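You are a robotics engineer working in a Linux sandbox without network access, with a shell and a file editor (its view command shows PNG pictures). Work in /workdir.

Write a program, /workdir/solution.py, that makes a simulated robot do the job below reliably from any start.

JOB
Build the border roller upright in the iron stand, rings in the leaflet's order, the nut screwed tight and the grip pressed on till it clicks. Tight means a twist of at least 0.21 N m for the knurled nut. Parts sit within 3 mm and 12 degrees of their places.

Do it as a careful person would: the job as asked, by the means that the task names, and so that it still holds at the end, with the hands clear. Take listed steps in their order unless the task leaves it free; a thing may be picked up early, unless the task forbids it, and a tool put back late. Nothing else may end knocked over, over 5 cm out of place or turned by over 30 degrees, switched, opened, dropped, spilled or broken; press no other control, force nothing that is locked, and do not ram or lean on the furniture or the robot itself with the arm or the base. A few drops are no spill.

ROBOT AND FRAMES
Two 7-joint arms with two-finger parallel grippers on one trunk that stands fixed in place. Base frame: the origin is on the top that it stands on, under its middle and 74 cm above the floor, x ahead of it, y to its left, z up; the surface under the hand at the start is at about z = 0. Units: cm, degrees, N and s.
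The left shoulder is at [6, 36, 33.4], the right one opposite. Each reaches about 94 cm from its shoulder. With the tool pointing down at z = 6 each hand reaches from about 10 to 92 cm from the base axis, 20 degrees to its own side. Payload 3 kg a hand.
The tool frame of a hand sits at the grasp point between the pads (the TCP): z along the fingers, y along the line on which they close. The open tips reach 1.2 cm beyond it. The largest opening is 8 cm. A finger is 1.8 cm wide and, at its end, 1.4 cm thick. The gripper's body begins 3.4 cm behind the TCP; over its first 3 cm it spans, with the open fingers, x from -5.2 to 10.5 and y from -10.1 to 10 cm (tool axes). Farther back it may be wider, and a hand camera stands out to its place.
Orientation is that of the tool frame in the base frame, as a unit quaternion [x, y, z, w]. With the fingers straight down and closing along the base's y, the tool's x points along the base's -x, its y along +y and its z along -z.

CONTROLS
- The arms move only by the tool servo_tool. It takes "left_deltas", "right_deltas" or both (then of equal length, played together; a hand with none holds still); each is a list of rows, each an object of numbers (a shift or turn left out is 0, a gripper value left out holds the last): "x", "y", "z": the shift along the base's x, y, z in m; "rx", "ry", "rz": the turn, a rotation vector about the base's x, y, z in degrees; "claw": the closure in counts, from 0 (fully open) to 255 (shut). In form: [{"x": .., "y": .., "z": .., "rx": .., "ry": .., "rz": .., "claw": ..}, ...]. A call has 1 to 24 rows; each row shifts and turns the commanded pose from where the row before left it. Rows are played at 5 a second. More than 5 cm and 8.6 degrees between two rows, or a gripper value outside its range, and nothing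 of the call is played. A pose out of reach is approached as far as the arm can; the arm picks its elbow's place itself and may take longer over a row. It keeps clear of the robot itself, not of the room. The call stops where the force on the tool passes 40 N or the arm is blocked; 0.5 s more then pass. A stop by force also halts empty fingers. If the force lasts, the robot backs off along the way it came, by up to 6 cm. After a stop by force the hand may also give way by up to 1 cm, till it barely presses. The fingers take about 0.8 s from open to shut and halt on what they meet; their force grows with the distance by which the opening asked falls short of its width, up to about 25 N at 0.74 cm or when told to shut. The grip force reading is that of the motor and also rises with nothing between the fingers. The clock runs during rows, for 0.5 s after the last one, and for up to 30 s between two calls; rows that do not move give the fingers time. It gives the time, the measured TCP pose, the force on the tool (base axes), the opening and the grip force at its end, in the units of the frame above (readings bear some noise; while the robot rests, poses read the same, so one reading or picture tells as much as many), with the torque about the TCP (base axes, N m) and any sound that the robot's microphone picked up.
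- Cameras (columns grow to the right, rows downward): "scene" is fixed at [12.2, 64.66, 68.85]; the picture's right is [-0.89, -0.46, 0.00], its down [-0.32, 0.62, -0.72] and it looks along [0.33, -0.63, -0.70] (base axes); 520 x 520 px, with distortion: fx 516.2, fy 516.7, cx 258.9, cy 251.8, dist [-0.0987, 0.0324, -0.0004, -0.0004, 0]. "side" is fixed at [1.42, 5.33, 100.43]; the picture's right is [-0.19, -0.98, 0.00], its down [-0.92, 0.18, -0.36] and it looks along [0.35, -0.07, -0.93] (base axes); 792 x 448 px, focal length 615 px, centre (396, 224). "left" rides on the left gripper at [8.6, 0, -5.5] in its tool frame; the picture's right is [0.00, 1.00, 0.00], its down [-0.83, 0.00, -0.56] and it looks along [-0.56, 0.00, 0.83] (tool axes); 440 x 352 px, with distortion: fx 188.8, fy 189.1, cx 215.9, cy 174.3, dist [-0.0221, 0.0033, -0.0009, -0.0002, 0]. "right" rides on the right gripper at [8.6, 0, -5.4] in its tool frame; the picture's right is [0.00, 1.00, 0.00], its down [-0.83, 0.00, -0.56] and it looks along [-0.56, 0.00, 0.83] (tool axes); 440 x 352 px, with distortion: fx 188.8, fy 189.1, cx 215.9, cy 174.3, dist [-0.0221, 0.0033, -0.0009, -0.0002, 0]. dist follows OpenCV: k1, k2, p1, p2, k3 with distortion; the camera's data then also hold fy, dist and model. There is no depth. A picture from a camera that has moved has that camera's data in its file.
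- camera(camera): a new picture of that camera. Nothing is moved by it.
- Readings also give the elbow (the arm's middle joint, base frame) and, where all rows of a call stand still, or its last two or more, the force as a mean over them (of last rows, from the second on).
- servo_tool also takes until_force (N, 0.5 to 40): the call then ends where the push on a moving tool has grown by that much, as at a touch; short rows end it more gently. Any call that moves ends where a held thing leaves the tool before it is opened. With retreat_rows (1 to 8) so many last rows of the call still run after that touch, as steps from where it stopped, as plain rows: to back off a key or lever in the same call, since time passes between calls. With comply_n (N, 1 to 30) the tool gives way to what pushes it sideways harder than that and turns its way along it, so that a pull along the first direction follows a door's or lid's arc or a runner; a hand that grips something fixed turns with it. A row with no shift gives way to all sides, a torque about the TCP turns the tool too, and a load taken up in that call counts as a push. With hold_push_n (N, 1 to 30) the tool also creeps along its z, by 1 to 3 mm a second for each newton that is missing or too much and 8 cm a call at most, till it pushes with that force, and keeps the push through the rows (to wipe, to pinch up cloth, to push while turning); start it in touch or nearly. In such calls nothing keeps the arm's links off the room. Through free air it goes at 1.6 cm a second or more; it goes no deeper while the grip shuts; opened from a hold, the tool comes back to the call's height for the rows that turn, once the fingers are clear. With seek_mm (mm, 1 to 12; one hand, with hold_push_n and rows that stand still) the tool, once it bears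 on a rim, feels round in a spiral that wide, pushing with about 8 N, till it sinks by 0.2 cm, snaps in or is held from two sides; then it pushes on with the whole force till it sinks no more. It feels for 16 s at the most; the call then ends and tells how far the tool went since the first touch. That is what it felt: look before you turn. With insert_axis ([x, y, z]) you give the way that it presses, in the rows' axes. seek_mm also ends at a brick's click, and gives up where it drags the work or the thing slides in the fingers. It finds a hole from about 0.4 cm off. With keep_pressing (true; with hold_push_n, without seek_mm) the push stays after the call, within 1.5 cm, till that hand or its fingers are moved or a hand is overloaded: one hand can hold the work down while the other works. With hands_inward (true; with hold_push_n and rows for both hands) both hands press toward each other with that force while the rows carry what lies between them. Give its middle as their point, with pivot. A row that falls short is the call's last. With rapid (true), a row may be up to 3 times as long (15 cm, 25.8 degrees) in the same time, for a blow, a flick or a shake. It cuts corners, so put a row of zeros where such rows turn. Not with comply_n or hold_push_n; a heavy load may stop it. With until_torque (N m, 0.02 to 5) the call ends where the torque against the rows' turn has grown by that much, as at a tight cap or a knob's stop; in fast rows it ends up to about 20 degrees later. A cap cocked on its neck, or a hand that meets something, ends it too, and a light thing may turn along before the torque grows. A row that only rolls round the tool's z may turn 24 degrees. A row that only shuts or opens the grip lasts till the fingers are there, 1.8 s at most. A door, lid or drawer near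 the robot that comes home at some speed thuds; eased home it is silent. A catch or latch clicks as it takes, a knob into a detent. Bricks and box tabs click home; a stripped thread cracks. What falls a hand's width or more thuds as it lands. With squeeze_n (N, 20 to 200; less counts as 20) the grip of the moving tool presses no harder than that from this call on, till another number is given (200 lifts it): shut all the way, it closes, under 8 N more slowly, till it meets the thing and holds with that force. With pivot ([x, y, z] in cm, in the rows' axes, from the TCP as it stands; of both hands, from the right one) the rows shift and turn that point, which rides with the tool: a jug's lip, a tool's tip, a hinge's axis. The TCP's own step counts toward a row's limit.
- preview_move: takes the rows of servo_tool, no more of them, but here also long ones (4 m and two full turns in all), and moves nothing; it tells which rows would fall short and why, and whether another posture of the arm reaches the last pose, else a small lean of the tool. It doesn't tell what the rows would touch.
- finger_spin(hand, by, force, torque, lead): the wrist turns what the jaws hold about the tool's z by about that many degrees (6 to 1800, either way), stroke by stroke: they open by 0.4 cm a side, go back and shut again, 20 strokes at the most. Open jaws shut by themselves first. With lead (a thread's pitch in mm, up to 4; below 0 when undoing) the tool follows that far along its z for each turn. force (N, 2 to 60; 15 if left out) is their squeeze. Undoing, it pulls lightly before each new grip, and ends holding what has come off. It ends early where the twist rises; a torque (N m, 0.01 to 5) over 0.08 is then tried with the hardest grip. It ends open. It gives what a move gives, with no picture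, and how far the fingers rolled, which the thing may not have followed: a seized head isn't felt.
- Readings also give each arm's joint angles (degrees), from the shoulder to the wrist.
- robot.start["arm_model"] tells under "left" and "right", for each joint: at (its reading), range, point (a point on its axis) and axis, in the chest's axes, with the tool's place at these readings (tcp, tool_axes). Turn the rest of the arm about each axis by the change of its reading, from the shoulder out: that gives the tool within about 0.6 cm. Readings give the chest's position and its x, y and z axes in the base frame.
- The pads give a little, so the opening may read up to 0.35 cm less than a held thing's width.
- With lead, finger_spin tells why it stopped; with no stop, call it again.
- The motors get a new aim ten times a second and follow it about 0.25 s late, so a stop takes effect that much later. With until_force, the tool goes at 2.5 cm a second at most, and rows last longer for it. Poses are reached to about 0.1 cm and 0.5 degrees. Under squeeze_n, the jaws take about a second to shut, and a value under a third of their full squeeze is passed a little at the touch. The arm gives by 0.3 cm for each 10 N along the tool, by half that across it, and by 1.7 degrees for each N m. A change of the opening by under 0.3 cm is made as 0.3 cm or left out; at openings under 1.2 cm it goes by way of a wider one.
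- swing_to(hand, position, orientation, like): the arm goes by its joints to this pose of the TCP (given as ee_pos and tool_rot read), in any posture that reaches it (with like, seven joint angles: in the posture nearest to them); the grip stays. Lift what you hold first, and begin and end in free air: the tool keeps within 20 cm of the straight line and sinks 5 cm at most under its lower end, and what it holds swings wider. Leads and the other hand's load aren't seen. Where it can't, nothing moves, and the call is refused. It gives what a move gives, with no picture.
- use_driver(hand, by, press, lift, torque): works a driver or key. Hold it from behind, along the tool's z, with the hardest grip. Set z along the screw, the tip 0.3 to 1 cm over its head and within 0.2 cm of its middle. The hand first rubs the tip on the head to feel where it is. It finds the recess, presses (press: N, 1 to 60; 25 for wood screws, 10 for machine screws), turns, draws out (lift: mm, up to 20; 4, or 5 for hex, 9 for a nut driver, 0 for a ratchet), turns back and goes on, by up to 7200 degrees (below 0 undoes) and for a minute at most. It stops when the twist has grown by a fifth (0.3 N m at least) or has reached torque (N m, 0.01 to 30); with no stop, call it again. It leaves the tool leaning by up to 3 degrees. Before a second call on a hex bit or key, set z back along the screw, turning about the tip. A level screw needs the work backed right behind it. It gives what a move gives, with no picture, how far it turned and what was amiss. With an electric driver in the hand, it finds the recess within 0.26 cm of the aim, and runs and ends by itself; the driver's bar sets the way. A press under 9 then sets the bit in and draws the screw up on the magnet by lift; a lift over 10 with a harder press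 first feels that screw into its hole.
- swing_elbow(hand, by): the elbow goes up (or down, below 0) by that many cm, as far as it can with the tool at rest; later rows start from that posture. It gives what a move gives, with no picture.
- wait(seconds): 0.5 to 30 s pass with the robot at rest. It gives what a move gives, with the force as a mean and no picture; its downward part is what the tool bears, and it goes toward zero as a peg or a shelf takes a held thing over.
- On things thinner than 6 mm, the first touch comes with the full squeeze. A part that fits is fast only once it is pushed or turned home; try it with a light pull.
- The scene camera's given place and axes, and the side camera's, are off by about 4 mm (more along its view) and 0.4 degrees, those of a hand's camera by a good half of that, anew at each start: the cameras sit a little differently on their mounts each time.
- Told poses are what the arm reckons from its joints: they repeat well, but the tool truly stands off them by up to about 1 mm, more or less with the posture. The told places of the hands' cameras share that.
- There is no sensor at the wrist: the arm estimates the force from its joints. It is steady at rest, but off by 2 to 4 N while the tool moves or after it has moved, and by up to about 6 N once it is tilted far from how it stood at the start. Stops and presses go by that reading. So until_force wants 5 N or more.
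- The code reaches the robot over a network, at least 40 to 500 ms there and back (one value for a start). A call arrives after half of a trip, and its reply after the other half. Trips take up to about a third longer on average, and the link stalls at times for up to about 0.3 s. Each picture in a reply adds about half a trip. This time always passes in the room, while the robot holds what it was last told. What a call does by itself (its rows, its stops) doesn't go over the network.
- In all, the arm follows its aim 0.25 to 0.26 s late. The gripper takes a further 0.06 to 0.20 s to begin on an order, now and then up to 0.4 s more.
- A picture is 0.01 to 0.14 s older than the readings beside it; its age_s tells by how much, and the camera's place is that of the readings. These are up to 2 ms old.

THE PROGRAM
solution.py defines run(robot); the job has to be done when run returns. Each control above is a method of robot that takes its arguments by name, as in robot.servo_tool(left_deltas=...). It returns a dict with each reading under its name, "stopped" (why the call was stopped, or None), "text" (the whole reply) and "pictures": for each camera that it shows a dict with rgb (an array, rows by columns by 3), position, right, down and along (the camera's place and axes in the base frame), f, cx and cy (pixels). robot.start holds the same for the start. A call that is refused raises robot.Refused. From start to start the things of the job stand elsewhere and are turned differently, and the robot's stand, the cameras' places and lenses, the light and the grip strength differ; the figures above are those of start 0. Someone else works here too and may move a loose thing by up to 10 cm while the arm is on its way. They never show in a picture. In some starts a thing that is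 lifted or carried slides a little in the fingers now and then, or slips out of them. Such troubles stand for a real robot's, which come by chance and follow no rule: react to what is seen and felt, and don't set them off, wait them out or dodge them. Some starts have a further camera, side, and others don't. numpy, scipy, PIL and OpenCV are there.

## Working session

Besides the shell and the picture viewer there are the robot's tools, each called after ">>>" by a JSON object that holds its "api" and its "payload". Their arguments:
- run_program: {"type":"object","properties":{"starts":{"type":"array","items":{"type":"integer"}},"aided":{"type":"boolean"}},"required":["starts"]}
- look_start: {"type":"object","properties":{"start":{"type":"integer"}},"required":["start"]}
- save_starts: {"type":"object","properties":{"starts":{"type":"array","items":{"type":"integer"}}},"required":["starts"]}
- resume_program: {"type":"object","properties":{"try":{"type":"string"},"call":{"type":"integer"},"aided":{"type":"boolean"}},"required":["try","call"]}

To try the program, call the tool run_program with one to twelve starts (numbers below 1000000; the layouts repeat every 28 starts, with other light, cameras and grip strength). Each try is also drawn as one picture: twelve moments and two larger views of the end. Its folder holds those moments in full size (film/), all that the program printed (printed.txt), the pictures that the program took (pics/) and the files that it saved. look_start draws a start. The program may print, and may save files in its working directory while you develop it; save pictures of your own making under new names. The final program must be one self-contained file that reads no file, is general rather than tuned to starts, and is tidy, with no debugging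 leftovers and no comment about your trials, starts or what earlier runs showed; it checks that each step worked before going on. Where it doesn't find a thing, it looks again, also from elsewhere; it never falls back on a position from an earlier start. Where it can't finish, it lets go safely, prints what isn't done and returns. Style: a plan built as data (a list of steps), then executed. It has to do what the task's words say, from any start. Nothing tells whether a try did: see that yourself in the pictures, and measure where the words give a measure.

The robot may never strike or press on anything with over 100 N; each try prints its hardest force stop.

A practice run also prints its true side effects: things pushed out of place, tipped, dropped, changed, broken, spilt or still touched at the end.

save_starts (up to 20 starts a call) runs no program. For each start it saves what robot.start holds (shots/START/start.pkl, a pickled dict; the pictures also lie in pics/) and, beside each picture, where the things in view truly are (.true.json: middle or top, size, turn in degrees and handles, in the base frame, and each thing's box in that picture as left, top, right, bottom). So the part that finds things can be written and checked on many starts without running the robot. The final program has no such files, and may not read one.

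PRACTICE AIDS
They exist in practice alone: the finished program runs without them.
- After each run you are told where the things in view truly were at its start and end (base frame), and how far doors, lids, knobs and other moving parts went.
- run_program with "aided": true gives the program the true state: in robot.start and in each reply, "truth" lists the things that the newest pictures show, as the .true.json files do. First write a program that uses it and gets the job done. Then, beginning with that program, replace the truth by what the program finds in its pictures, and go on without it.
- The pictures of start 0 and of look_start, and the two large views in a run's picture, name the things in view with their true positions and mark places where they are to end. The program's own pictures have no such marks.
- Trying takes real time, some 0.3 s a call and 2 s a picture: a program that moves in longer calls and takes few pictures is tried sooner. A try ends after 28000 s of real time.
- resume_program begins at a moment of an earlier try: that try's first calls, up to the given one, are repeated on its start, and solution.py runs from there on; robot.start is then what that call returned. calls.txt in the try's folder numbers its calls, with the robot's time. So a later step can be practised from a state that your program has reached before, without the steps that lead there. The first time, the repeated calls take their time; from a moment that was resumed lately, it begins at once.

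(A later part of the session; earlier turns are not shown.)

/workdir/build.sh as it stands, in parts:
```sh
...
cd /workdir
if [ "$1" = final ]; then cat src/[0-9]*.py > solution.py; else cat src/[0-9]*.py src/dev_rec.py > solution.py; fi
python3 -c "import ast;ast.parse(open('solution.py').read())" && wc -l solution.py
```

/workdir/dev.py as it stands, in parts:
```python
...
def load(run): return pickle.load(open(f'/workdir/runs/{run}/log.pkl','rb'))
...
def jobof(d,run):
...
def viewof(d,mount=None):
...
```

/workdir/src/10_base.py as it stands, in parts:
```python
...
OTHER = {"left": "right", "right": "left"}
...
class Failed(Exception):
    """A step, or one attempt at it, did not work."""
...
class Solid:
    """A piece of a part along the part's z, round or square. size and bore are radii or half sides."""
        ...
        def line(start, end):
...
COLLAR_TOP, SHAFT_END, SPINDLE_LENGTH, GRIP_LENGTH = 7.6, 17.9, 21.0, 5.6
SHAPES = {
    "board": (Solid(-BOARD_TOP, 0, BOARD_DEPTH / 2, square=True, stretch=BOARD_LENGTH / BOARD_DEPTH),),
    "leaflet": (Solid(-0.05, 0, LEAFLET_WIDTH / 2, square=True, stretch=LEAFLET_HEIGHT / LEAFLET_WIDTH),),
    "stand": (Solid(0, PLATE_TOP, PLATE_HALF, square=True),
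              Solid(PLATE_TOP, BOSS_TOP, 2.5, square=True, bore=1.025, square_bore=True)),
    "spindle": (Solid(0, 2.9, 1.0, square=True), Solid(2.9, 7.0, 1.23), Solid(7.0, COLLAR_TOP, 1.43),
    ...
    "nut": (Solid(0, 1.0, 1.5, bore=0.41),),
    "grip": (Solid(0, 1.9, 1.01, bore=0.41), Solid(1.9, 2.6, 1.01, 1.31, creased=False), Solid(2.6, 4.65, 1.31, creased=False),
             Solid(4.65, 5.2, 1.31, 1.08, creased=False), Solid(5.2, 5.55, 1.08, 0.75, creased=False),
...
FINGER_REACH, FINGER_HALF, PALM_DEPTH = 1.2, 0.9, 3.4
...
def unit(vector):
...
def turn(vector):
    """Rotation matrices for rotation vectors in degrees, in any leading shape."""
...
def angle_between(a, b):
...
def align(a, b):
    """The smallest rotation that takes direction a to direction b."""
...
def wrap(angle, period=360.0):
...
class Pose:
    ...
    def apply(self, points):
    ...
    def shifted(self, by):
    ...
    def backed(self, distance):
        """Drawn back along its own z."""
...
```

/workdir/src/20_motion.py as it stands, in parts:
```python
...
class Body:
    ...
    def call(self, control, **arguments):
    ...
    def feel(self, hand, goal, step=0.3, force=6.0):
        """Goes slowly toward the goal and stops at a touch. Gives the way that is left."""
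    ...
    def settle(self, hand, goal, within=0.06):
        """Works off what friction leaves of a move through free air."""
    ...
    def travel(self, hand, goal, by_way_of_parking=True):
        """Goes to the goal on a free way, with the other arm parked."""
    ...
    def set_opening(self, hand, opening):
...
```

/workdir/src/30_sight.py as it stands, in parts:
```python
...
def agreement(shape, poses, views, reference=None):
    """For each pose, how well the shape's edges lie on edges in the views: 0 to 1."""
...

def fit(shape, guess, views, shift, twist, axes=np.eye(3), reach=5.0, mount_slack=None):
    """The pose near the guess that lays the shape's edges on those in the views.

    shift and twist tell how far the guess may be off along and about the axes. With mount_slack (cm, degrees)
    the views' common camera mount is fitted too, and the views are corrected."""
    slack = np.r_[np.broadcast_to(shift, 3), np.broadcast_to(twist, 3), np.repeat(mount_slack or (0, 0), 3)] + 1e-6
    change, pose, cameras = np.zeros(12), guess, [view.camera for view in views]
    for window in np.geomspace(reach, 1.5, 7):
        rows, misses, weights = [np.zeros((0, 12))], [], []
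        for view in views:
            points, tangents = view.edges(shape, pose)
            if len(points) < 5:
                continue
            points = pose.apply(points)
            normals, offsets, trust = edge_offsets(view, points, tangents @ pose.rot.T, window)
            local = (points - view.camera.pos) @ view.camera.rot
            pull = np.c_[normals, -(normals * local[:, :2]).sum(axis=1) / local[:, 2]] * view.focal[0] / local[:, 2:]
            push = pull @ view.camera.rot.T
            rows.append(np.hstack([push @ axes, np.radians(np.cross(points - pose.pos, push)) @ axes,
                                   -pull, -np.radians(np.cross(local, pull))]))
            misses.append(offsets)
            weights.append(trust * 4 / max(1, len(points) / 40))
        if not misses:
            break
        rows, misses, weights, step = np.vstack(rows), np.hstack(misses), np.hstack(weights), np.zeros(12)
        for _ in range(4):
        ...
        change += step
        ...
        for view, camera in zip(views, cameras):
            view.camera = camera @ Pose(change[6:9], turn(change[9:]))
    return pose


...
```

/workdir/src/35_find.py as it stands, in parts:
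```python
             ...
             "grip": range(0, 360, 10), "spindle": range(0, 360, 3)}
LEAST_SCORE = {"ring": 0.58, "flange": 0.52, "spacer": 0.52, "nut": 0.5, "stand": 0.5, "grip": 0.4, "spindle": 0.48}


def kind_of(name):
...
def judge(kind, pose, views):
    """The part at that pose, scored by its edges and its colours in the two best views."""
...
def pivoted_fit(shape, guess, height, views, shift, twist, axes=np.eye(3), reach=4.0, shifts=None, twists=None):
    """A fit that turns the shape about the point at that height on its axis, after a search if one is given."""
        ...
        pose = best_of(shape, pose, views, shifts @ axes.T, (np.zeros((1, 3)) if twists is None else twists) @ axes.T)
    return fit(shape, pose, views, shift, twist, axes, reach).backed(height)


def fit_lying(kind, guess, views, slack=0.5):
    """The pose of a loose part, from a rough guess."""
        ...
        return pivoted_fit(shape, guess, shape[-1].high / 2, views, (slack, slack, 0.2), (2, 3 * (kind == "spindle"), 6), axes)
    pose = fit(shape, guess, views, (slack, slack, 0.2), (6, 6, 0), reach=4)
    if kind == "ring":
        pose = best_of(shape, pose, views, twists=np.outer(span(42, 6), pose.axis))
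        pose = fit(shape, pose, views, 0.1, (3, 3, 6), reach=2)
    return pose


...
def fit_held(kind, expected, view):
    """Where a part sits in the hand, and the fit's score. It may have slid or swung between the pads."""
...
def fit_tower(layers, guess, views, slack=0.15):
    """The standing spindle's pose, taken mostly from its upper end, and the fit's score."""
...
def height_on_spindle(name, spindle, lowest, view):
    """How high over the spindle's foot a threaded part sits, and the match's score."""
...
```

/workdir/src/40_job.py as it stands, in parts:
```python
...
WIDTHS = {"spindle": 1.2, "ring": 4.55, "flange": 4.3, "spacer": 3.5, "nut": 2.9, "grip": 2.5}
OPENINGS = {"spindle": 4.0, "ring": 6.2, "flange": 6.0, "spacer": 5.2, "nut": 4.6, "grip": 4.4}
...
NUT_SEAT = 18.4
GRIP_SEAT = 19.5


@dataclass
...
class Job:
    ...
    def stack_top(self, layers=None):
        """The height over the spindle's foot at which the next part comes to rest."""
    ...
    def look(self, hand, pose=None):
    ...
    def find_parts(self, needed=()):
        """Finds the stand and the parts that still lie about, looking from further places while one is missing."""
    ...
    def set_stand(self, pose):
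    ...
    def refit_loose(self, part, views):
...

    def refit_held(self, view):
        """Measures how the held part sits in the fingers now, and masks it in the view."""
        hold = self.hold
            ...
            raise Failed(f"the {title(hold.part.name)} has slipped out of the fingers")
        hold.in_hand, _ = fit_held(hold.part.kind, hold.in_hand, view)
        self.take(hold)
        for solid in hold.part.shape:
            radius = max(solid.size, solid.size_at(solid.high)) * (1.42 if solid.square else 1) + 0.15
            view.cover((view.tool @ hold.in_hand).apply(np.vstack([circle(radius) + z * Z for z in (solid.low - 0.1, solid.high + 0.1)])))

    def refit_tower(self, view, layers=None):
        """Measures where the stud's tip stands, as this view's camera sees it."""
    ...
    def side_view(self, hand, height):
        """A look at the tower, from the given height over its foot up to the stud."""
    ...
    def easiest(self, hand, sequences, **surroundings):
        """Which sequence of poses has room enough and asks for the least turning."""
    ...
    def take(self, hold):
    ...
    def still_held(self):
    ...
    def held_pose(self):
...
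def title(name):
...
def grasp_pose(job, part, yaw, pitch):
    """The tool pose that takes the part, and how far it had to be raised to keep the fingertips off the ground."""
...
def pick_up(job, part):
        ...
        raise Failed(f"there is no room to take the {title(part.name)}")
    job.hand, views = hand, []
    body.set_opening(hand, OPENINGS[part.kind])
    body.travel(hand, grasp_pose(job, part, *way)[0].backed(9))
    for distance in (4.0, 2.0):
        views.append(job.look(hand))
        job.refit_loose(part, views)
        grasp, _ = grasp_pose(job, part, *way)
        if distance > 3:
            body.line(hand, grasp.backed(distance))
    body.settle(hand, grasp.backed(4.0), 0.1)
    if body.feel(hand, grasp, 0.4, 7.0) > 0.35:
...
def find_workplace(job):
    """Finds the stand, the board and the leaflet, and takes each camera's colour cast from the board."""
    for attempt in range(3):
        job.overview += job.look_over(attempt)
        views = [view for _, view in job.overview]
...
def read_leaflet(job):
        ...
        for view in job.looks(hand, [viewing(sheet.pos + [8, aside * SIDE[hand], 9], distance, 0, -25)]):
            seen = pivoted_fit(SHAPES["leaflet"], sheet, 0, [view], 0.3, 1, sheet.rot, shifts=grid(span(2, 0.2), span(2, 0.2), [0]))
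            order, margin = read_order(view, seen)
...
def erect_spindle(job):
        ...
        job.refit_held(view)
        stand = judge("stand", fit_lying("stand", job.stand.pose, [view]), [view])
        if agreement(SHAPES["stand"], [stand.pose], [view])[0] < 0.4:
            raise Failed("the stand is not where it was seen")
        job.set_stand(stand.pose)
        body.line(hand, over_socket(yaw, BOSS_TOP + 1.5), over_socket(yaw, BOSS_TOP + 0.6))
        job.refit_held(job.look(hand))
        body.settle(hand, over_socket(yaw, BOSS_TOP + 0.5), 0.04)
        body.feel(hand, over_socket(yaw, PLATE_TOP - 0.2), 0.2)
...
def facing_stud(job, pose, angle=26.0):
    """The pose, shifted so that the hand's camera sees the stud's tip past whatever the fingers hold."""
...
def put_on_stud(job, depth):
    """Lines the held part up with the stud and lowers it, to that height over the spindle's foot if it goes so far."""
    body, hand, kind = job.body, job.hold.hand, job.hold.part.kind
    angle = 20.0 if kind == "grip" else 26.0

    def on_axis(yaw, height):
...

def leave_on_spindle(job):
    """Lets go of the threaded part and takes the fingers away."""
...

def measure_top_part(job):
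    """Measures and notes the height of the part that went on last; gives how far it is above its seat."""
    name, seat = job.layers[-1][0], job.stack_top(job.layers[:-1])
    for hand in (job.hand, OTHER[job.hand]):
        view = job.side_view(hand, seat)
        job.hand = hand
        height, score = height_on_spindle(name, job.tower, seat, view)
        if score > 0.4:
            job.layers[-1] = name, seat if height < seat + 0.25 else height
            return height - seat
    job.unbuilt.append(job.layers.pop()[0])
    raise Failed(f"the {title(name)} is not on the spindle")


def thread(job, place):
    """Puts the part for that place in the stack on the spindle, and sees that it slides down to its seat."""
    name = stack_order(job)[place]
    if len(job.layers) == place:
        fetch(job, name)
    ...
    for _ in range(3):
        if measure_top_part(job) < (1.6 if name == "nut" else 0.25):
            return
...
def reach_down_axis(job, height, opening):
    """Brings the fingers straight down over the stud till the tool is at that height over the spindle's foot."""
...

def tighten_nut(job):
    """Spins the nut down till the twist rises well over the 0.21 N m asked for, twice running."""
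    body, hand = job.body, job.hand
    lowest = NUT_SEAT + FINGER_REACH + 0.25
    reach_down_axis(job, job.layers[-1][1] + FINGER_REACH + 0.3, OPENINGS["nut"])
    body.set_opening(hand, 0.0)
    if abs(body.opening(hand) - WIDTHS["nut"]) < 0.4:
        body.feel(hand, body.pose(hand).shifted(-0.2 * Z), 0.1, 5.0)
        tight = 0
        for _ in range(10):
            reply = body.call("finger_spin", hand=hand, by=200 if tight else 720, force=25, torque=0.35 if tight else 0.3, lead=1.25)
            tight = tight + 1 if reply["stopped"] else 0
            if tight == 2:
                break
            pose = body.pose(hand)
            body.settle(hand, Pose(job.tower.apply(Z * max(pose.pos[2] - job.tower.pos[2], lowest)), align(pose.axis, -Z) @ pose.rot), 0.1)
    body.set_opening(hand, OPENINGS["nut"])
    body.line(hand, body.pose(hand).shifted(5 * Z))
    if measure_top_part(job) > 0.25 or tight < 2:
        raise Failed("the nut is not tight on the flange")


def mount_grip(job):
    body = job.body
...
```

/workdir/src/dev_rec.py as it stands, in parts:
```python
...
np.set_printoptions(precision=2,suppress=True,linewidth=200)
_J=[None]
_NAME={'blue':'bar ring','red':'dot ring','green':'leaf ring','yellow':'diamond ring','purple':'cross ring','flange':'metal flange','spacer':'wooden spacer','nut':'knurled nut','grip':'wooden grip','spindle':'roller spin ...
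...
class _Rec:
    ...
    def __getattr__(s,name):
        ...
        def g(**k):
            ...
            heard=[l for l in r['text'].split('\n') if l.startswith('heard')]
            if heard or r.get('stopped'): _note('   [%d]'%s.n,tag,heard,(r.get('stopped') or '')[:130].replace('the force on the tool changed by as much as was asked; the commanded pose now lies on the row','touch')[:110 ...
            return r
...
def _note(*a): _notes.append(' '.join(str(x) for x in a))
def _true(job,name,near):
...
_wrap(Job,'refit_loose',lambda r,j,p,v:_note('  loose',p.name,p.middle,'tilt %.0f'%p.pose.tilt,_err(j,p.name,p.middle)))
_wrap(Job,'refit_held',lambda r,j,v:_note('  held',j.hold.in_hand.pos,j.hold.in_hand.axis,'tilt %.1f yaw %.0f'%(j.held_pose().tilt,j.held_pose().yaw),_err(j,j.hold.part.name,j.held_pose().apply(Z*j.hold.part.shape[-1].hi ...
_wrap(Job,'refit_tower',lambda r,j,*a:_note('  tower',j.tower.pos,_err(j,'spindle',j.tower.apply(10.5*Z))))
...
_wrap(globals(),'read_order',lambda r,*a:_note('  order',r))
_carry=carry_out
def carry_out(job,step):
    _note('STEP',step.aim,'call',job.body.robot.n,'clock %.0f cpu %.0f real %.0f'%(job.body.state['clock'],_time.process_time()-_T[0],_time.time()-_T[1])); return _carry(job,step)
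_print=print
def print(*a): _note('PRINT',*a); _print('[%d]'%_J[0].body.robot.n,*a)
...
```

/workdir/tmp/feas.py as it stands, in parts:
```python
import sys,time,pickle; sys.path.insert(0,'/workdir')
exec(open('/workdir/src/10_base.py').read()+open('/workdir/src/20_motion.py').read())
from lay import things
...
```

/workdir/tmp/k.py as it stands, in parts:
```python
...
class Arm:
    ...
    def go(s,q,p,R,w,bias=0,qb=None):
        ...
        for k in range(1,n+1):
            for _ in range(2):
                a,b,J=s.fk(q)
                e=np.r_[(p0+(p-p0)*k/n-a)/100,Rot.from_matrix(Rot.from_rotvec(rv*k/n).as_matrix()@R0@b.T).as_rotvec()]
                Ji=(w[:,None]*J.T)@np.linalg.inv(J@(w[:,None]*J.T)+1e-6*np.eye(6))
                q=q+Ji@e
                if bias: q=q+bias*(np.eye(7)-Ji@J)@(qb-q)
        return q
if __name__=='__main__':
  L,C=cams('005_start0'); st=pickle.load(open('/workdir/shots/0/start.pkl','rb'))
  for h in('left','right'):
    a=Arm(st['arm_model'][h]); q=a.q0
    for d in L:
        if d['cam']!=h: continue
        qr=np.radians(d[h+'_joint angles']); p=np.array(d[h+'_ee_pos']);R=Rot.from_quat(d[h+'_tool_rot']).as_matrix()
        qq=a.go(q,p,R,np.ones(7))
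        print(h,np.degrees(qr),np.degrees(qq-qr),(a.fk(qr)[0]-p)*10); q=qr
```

View /workdir/tmp/a.png

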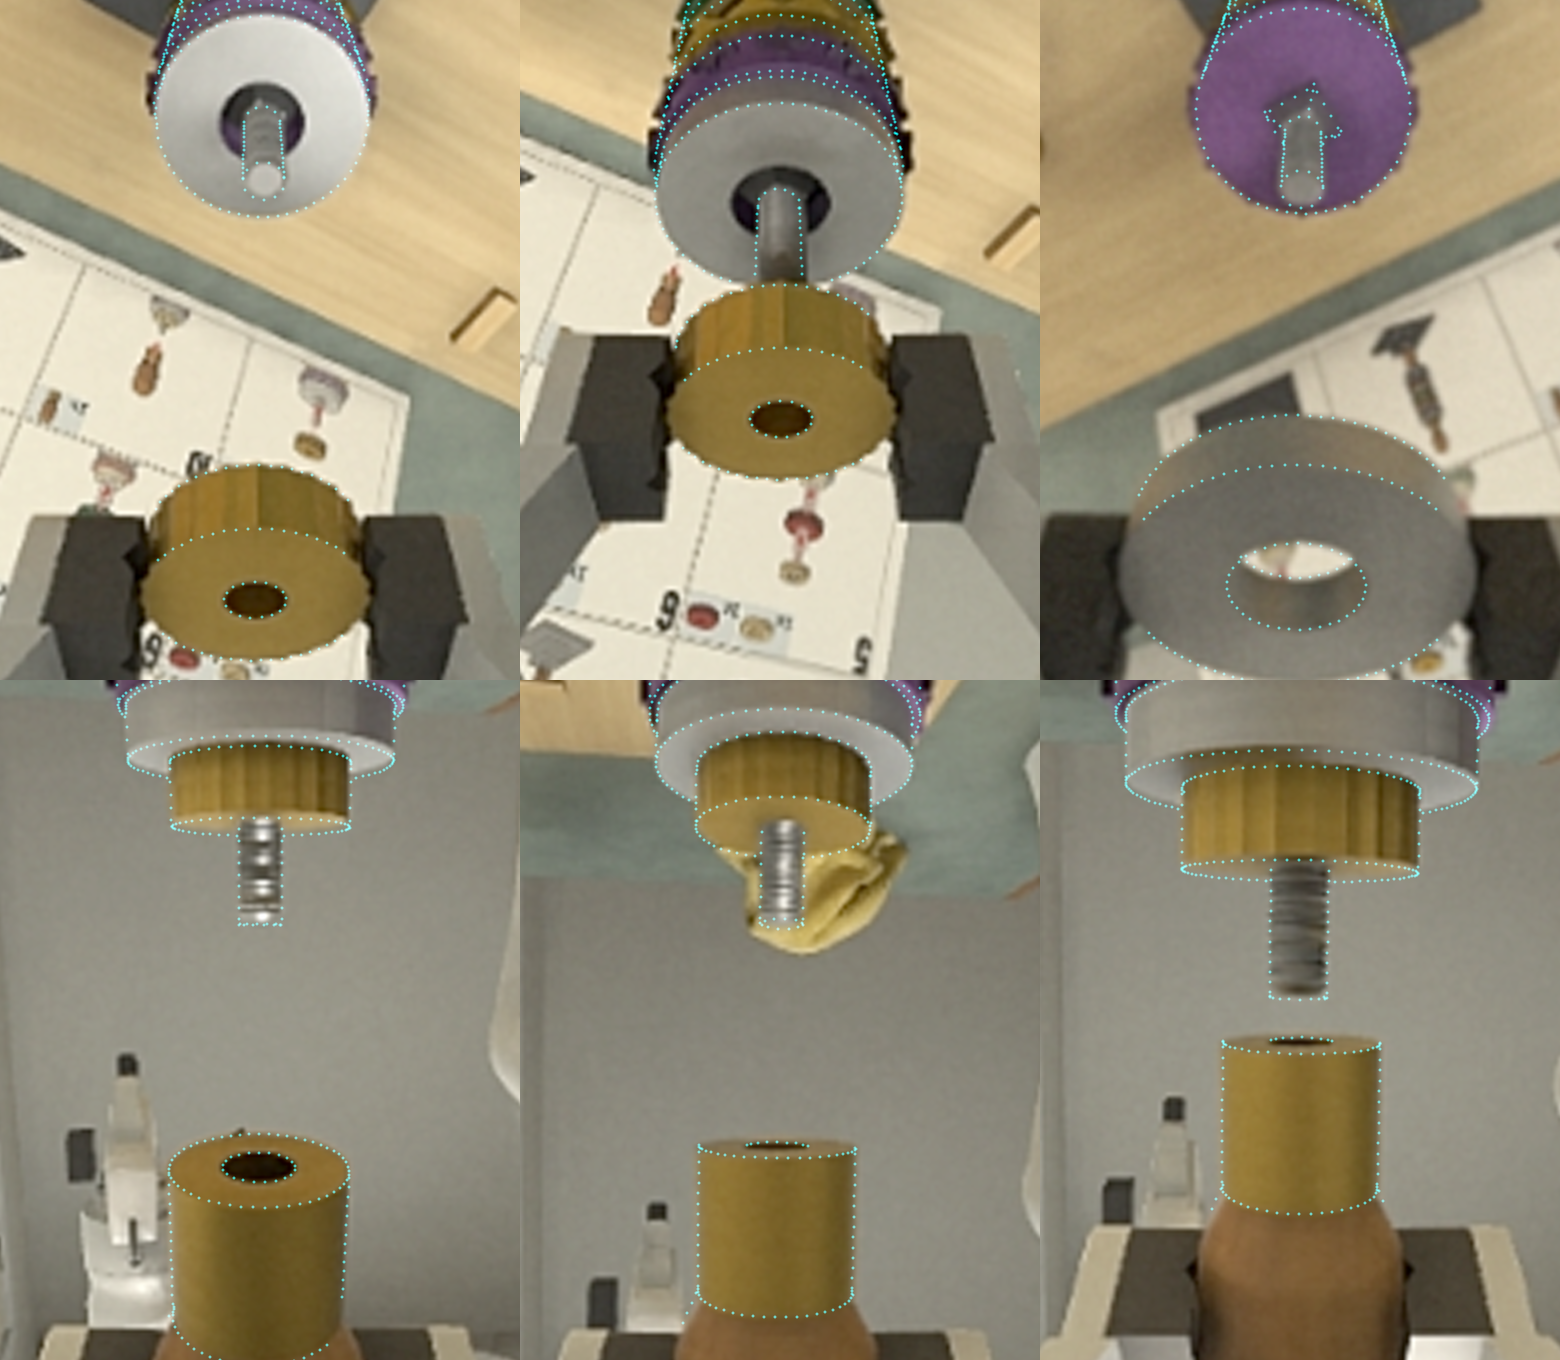

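```bash
cd /workdir && python3 - <<'E'
from dev import *
R='021_start0'; L=load(R)
prev=None
for i,d in enumerate(L):
    if d['tag'].endswith('put_on_stud'):
        j=jobof(d,R); v=viewof(d); near=abs(j.held_pose().pos[2]-23.2)<.5 and np.linalg.norm(j.held_pose().pos[:2]-j.tower.pos[:2])<.6
        if not near or i>125: continue
        t0=j.tower.pos.copy(); h0=j.held_pose().pos
        j.refit_held(v)
        p,sc=fit_tower(j.layers,j.tower,[v]); tip=p.apply(21*Z); lat=v.tool.rot[:,1]; dep=np.cross(lat,Z)
        print(i,d['cam'],j.hold.part.name,'tower moved lat %.2f dep %.2f sc %.2f'%((tip-t0)@lat,(tip-t0)@dep,sc),'held moved lat %.2f dep %.2f'%((j.held_pose().pos-h0)@lat,(j.held_pose().pos-h0)@dep))
E
```

```text
25 left flange tower moved lat -0.09 dep 0.02 sc 0.67 held moved lat 0.02 dep -0.07
30 right blue tower moved lat -0.10 dep 0.00 sc 0.72 held moved lat -0.01 dep 0.02
43 left spacer tower moved lat -0.10 dep 0.08 sc 0.71 held moved lat 0.01 dep -0.06
48 right red tower moved lat 0.02 dep 0.01 sc 0.67 held moved lat 0.02 dep 0.07
53 left spacer tower moved lat 0.10 dep 0.00 sc 0.68 held moved lat 0.02 dep -0.04
58 left green tower moved lat -0.21 dep -0.00 sc 0.61 held moved lat 0.01 dep -0.03
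63 left spacer tower moved lat 0.01 dep -0.05 sc 0.80 held moved lat 0.04 dep -0.05
68 right yellow tower moved lat -0.03 dep -0.02 sc 0.71 held moved lat -0.01 dep 0.08
73 left spacer tower moved lat -0.09 dep -0.07 sc 0.65 held moved lat 0.01 dep -0.01
78 right purple tower moved lat -0.05 dep -0.02 sc 0.67 held moved lat 0.03 dep 0.01
83 left flange tower moved lat -0.07 dep -0.13 sc 0.61 held moved lat 0.02 dep -0.07
88 right nut tower moved lat 0.15 dep -0.09 sc 0.69 held moved lat 0.04 dep 0.04
103 right grip tower moved lat -0.10 dep 0.06 sc 0.71 held moved lat -0.01 dep 0.00
105 right grip tower moved lat -0.10 dep 0.05 sc 0.70 held moved lat -0.02 dep 0.06
107 right grip tower moved lat -0.12 dep 0.08 sc 0.71 held moved lat 0.01 dep 0.01
118 right grip tower moved lat -0.21 dep -0.02 sc 0.74 held moved lat -0.01 dep -0.09
120 right grip tower moved lat -0.02 dep 0.02 sc 0.71 held moved lat -0.01 dep -0.03
122 right grip tower moved lat -0.03 dep -0.00 sc 0.72 held moved lat -0.02 dep -0.04
```

```bash
cd /workdir && cat > t_near.py <<'E'
from dev import *
for R in sys.argv[1:]:
  L=load(R)
  for i,d in enumerate(L):
    if d['tag'].endswith('put_on_stud'):
        j=jobof(d,R); v=viewof(d); near=abs(j.held_pose().pos[2]-23.2)<.5 and np.linalg.norm(j.held_pose().pos[:2]-j.tower.pos[:2])<.6
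        if not near or i>125: continue
        t0=j.tower.pos.copy(); h0=j.held_pose().pos
        j.refit_held(v)
        p,sc=fit_tower(j.layers,j.tower,[v]); tip=p.apply(21*Z); lat=unit(v.tool.rot[:,1]*[1,1,0]); dep=np.cross(lat,Z)
        print(i,d['cam'],j.hold.part.name,'tower moved lat %.2f dep %.2f sc %.2f'%((tip-t0)@lat,(tip-t0)@dep,sc),'held moved lat %.2f dep %.2f'%((j.held_pose().pos-h0)@lat,(j.held_pose().pos-h0)@dep))
E
python3 t_near.py 021_start0
```

```text
25 left flange tower moved lat 0.00 dep 0.02 sc 0.67 held moved lat 0.02 dep -0.07
30 right blue tower moved lat 0.02 dep 0.00 sc 0.72 held moved lat -0.01 dep 0.02
43 left spacer tower moved lat -0.02 dep 0.08 sc 0.71 held moved lat 0.01 dep -0.06
48 right red tower moved lat 0.04 dep 0.01 sc 0.67 held moved lat 0.02 dep 0.07
53 left spacer tower moved lat 0.00 dep 0.00 sc 0.68 held moved lat 0.02 dep -0.04
58 left green tower moved lat -0.01 dep -0.00 sc 0.61 held moved lat 0.01 dep -0.03
63 left spacer tower moved lat -0.00 dep -0.05 sc 0.80 held moved lat 0.04 dep -0.05
68 right yellow tower moved lat 0.02 dep -0.02 sc 0.71 held moved lat -0.01 dep 0.08
73 left spacer tower moved lat -0.01 dep -0.07 sc 0.65 held moved lat 0.01 dep -0.01
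78 right purple tower moved lat 0.02 dep -0.02 sc 0.67 held moved lat 0.03 dep 0.01
83 left flange tower moved lat -0.07 dep -0.13 sc 0.61 held moved lat 0.02 dep -0.07
88 right nut tower moved lat 0.05 dep -0.09 sc 0.69 held moved lat 0.04 dep 0.04
103 right grip tower moved lat 0.03 dep 0.06 sc 0.71 held moved lat -0.01 dep 0.00
105 right grip tower moved lat 0.02 dep 0.05 sc 0.70 held moved lat -0.02 dep 0.06
107 right grip tower moved lat 0.01 dep 0.08 sc 0.71 held moved lat 0.01 dep 0.01
118 right grip tower moved lat 0.01 dep -0.02 sc 0.74 held moved lat -0.01 dep -0.09
120 right grip tower moved lat 0.02 dep 0.02 sc 0.71 held moved lat -0.01 dep -0.03
122 right grip tower moved lat 0.02 dep -0.00 sc 0.72 held moved lat -0.02 dep -0.04
```

```bash
cd /workdir && python3 - <<'E'
p='src/30_sight.py'; s=open(p).read()
s=s.replace('''    shift and twist tell how far the guess may be off along and about the axes. With mount_slack (cm, degrees)
    the views' common camera mount is fitted too, and the views are corrected."""
    slack = np.r_[np.broadcast_to(shift, 3), np.broadcast_to(twist, 3), np.repeat(mount_slack or (0, 0), 3)] + 1e-6
    change, pose, cameras = np.zeros(12), guess, [view.camera for view in views]''','''    shift and twist tell how far the guess may be off along and about the axes. With mount_slack (cm, degrees)
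    the views' common camera mount is fitted too, and the views are corrected. Light and blur make things look
    a little stouter or slimmer, so the shape's girth is fitted as well, lest that pass for nearness."""
    slack = np.r_[np.broadcast_to(shift, 3), np.broadcast_to(twist, 3), np.repeat(mount_slack or (0, 0), 3), girth] + 1e-6
    change, pose, cameras = np.zeros(13), guess, [view.camera for view in views]''')
s=s.replace("reach=5.0, mount_slack=None):","reach=5.0, mount_slack=None, girth=0.0):")
s=s.replace("np.zeros((0, 12))","np.zeros((0, 13))").replace("np.hstack(weights), np.zeros(12)","np.hstack(weights), np.zeros(13)")
s=s.replace('''            points = pose.apply(points)
            normals, offsets''','''            outward = (points * [1, 1, 0]) @ pose.rot.T
            points = pose.apply(points) + change[12] * outward
            normals, offsets''')
s=s.replace("-pull, -np.radians(np.cross(local, pull))]))","-pull, -np.radians(np.cross(local, pull)), (push * outward).sum(axis=1, keepdims=True)]))")
s=s.replace("turn(change[9:]))","turn(change[9:12]))")
open(p,'w').write(s)
p='src/35_find.py'; s=open(p).read()
s=s.replace("return fit(shape, pose, views, shift, twist, axes, reach).backed(height)","return fit(shape, pose, views, shift, twist, axes, reach, girth=GIRTH_SLACK).backed(height)")
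s=s.replace("pose = fit(shape, guess, views, (slack, slack, 0.2), (6, 6, 0), reach=4)","pose = fit(shape, guess, views, (slack, slack, 0.2), (6, 6, 0), reach=4, girth=GIRTH_SLACK)")
s=s.replace("pose = fit(shape, pose, views, 0.1, (3, 3, 6), reach=2)","pose = fit(shape, pose, views, 0.1, (3, 3, 6), reach=2, girth=GIRTH_SLACK)")
s=s.replace('''"spindle": 0.48}
''','''"spindle": 0.48}
GIRTH_SLACK = 0.015
''')
s=s.replace("pivoted_fit(SHAPES","pivoted_fit(SHAPES")
open(p,'w').write(s)
p='src/10_base.py'; s=open(p).read()
s=s.replace("Solid(0, 1.9, 1.01, bore=0.41), Solid(1.9, 2.6, 1.01, 1.31, creased=False)","Solid(0, 1.9, 0.995, bore=0.41), Solid(1.9, 2.6, 1.0, 1.31, creased=False)")
open(p,'w').write(s)

p='src/40_job.py'; s=open(p).read()
s=s.replace('''    def refit_held(self, view):
        """Measures how the held part sits in the fingers now, and masks it in the view."""''','''    def refit_held(self, view, least_slip=0.0):
        """Measures how the held part sits in the fingers now, and masks it in the view."""''')
s=s.replace('''        hold.in_hand, _ = fit_held(hold.part.kind, hold.in_hand, view)
        self.take(hold)
''','''        in_hand, _ = fit_held(hold.part.kind, hold.in_hand, view)
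        if np.linalg.norm(in_hand.pos - hold.in_hand.pos) + angle_between(in_hand.axis, hold.in_hand.axis) / 30 > least_slip:
            hold.in_hand = in_hand
            self.take(hold)
''')
a=s.index("    for attempt in range(3):\n        yaw = yaws[job.easiest(hand, [[facing_stud"); b=s.index("def leave_on_spindle")
s=s[:a]+'''    for _ in range(2):
        yaw = yaws[job.easiest(hand, [[facing_stud(job, on_axis(yaw, 0), angle), on_axis(yaw, SPINDLE_LENGTH + 2), on_axis(yaw, depth)]
                                      for yaw in yaws], things=things, load=np.zeros((0, 4)))]
        view = job.look(hand, facing_stud(job, on_axis(yaw, 0), angle))
        job.refit_held(view)
        job.refit_tower(view)
        body.line(hand, body.pose(hand).shifted(Z * max(SPINDLE_LENGTH + 1.5 - height(), 0)),
                  on_axis(yaw, SPINDLE_LENGTH + 1.5), on_axis(yaw, SPINDLE_LENGTH + 0.6), step=2.0)
        across = unit(view.tool.rot[:, 1] * [1, 1, 0])
        for deeper, aside in PROBES:
            job.refit_held(job.look(hand), 0.15)
            offset = deeper * np.cross(across, Z) + aside * across
            body.settle(hand, on_axis(yaw, SPINDLE_LENGTH + 0.5).shifted(offset), 0.04)
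            body.feel(hand, on_axis(yaw, depth).shifted(offset), 0.2)
            if not job.still_held() or height() < SPINDLE_LENGTH - 0.6:
                return
            body.line(hand, body.pose(hand).shifted(0.7 * Z))
        body.line(hand, body.pose(hand).shifted(2 * Z))
    raise Failed(f"the {title(job.hold.part.name)} doesn't go onto the stud")


'''+s[b:]
s=s.replace('''    """Lines the held part up with the stud and lowers it, to that height over the spindle's foot if it goes so far."""''','''    """Lines the held part up with the stud and lowers it, to that height over the spindle's foot if it goes so far.

    If it lands on the stud's tip, the hole is probed for, mostly along the line of sight, where a picture tells least."""''')
s=s.replace('''GRIP_SEAT = 19.5
''','''GRIP_SEAT = 19.5
PROBES = ((0, 0), (0.17, 0), (-0.17, 0), (0.34, 0), (-0.34, 0), (0, 0.16), (0, -0.16))
''')
a=s.index("def measure_top_part"); b=s.index("def thread(")
s=s[:a]+'''def measure_top_part(job):
    """Measures and notes the height of the part that went on last; gives how far it is above its seat."""
    name, seat = job.layers[-1][0], job.stack_top(job.layers[:-1])
    for job.hand in (job.hand, OTHER[job.hand]):
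        height, score = height_on_spindle(name, job.tower, seat, job.side_view(job.hand, seat))
        if score > 0.4:
            job.layers[-1] = name, seat if height < seat + SEATED else height
            return height - seat
    job.unbuilt.append(name)
    job.find_parts([name])
    if [part.name for part in job.loose].count(name) == job.unbuilt.count(name):
        job.layers.pop()
    else:
        job.unbuilt.remove(name)
    raise Failed(f"the {title(name)} is not to be seen on the spindle")


'''+s[b:]
s=s.replace('(1.6 if name == "nut" else 0.25)','(1.6 if name == "nut" else SEATED)').replace("GRIP_SEAT = 19.5\n","GRIP_SEAT = 19.5\nSEATED = 0.35\n")
a=s.index("def tighten_nut"); b=s.index("def mount_grip")
s=s[:a]+'''def tighten_nut(job):
    """Spins the nut down till the twist has risen well over the 0.21 N m asked for, three times running."""
    body, hand, tight = job.body, job.hand, 0
    lowest = NUT_SEAT + FINGER_REACH + 0.25
    reach_down_axis(job, job.layers[-1][1] + FINGER_REACH + 0.25, OPENINGS["nut"])
    if abs(body.set_opening(hand, 0.0) - WIDTHS["nut"]) < 0.4:
        for _ in range(10):
            reply = body.call("finger_spin", hand=hand, by=720, force=25, torque=0.33, lead=1.25)
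            tight = tight + 1 if reply["stopped"] else 0
            if tight == 3:
                break
            pose = body.pose(hand)
            body.settle(hand, Pose(job.tower.apply(Z * max(pose.pos[2] - job.tower.pos[2], lowest)), align(pose.axis, -Z) @ pose.rot), 0.1)
    body.set_opening(hand, OPENINGS["nut"])
    body.line(hand, body.pose(hand).shifted(5 * Z))
    if measure_top_part(job) > SEATED or tight < 3:
        raise Failed("the nut is not tight on the flange")


'''+s[b:]
s=s.replace('''        job.refit_held(job.look(hand))
        body.settle(hand, over_socket''','''        job.refit_held(job.look(hand), 0.1)
        body.settle(hand, over_socket''')
s=s.replace('''        stand = judge("stand", fit_lying("stand", job.stand.pose, [view]), [view])
        if agreement(SHAPES["stand"], [stand.pose], [view])[0] < 0.4:
            raise Failed("the stand is not where it was seen")
        job.set_stand(stand.pose)''','''        stand = fit_lying("stand", job.stand.pose, [view])
        if agreement(SHAPES["stand"], [stand], [view])[0] < 0.4:
            raise Failed("the stand is not where it was seen")
        job.set_stand(stand)''')
s=s.replace('''    for distance in (4.0, 2.0):
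        views.append(job.look(hand))
        job.refit_loose(part, views)
        grasp, _ = grasp_pose(job, part, *way)
        if distance > 3:
            body.line(hand, grasp.backed(distance))
    body.settle''','''    views = [job.look(hand, grasp_pose(job, part, *way)[0].backed(9))]
    job.refit_loose(part, views)
    body.line(hand, grasp_pose(job, part, *way)[0].backed(4))
    job.refit_loose(part, views + [job.look(hand)])
    grasp, _ = grasp_pose(job, part, *way)
    body.settle''')
s=s.replace('''    job.hand, views = hand, []
    body.set_opening(hand, OPENINGS[part.kind])
    body.travel(hand, grasp_pose(job, part, *way)[0].backed(9))
''','''    job.hand = hand
    body.set_opening(hand, OPENINGS[part.kind])
''')
open(p,'w').write(s)
p='src/dev_rec.py'; s=open(p).read()
s=s.replace("lambda r,j,v:_note('  held'","lambda r,j,*a:_note('  held'")
s=s.replace("_carry=carry_out\n",'''def _probe(job):
    b=job.body; h=job.hand
    def rel():
        n=_true(job,'nut',Z); s=_true(job,'spindle',Z); st=_true(job,'stand',Z); return (round(wrap(n['yaw']-s['yaw'])),st and st['yaw']) if n and s else None
    def sweep_(tag,d,n):
        out=[]
        for i in range(n):
            r=b.call('servo_tool',**{h+'_deltas':[{'rz':-float(d)},{'x':0.}]}); out.append((r[h+'_moment'][2],rel()))
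        _note('  probe',tag,r[h+'_finger_force'],' '.join('%.2f%s'%(m,'/%d'%q[0] if q else '') for m,q in out),rel())
    reach_down_axis(job,NUT_SEAT+1.45,4.6); sweep_('free',5,3)
    b.set_opening(h,0); sweep_('tight',4,7); sweep_('undo',-8,10); sweep_('redo',5,20)
    b.set_opening(h,4.6); b.line(h,b.pose(h).shifted(5*Z))
_carry=carry_out
''')
s=s.replace("return _carry(job,step)","ok=_carry(job,step)\n    if ok and PROBE and step.action is tighten_nut: _probe(job)\n    return ok")
s=s.replace("_J=[None]","_J=[None]; PROBE=True")
s=s.replace("(r.get('stopped') or '')[:130].replace","r.get('fingers rolled',''),r.get('strokes',''),[(t['yaw']) for t in r.get('truth') or [] if name=='finger_spin' and t['name'] in('knurled nut','roller spindle','iron stand')],(r.get('stopped') or '')[:130].replace")
open(p,'w').write(s)
E
./build.sh; python3 - <<'E'
import sys; sys.path.insert(0,'/workdir')
from dev import *
R='021_start0'; L=load(R)
for i in (102,117,87,82,29):
    d=L[i]; j=jobof(d,R); v=viewof(d); j.refit_held(v); j.refit_tower(v)
    print(i,j.hold.part.name,j.hold.in_hand.pos,j.tower.pos)
E
```

```text
1736 solution.py
102 grip [3.49 0.11 1.13] [36.98 -2.18  1.6 ]
117 grip [2.89 0.11 2.33] [37.14 -2.05  1.6 ]
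87 nut [-0.11  0.07  1.43] [36.99 -1.97  1.6 ]
82 flange [-0.06  0.06  1.15] [37.17 -2.05  1.6 ]
29 blue [-0.07  0.08  1.23] [36.9  -1.97  1.6 ]
```

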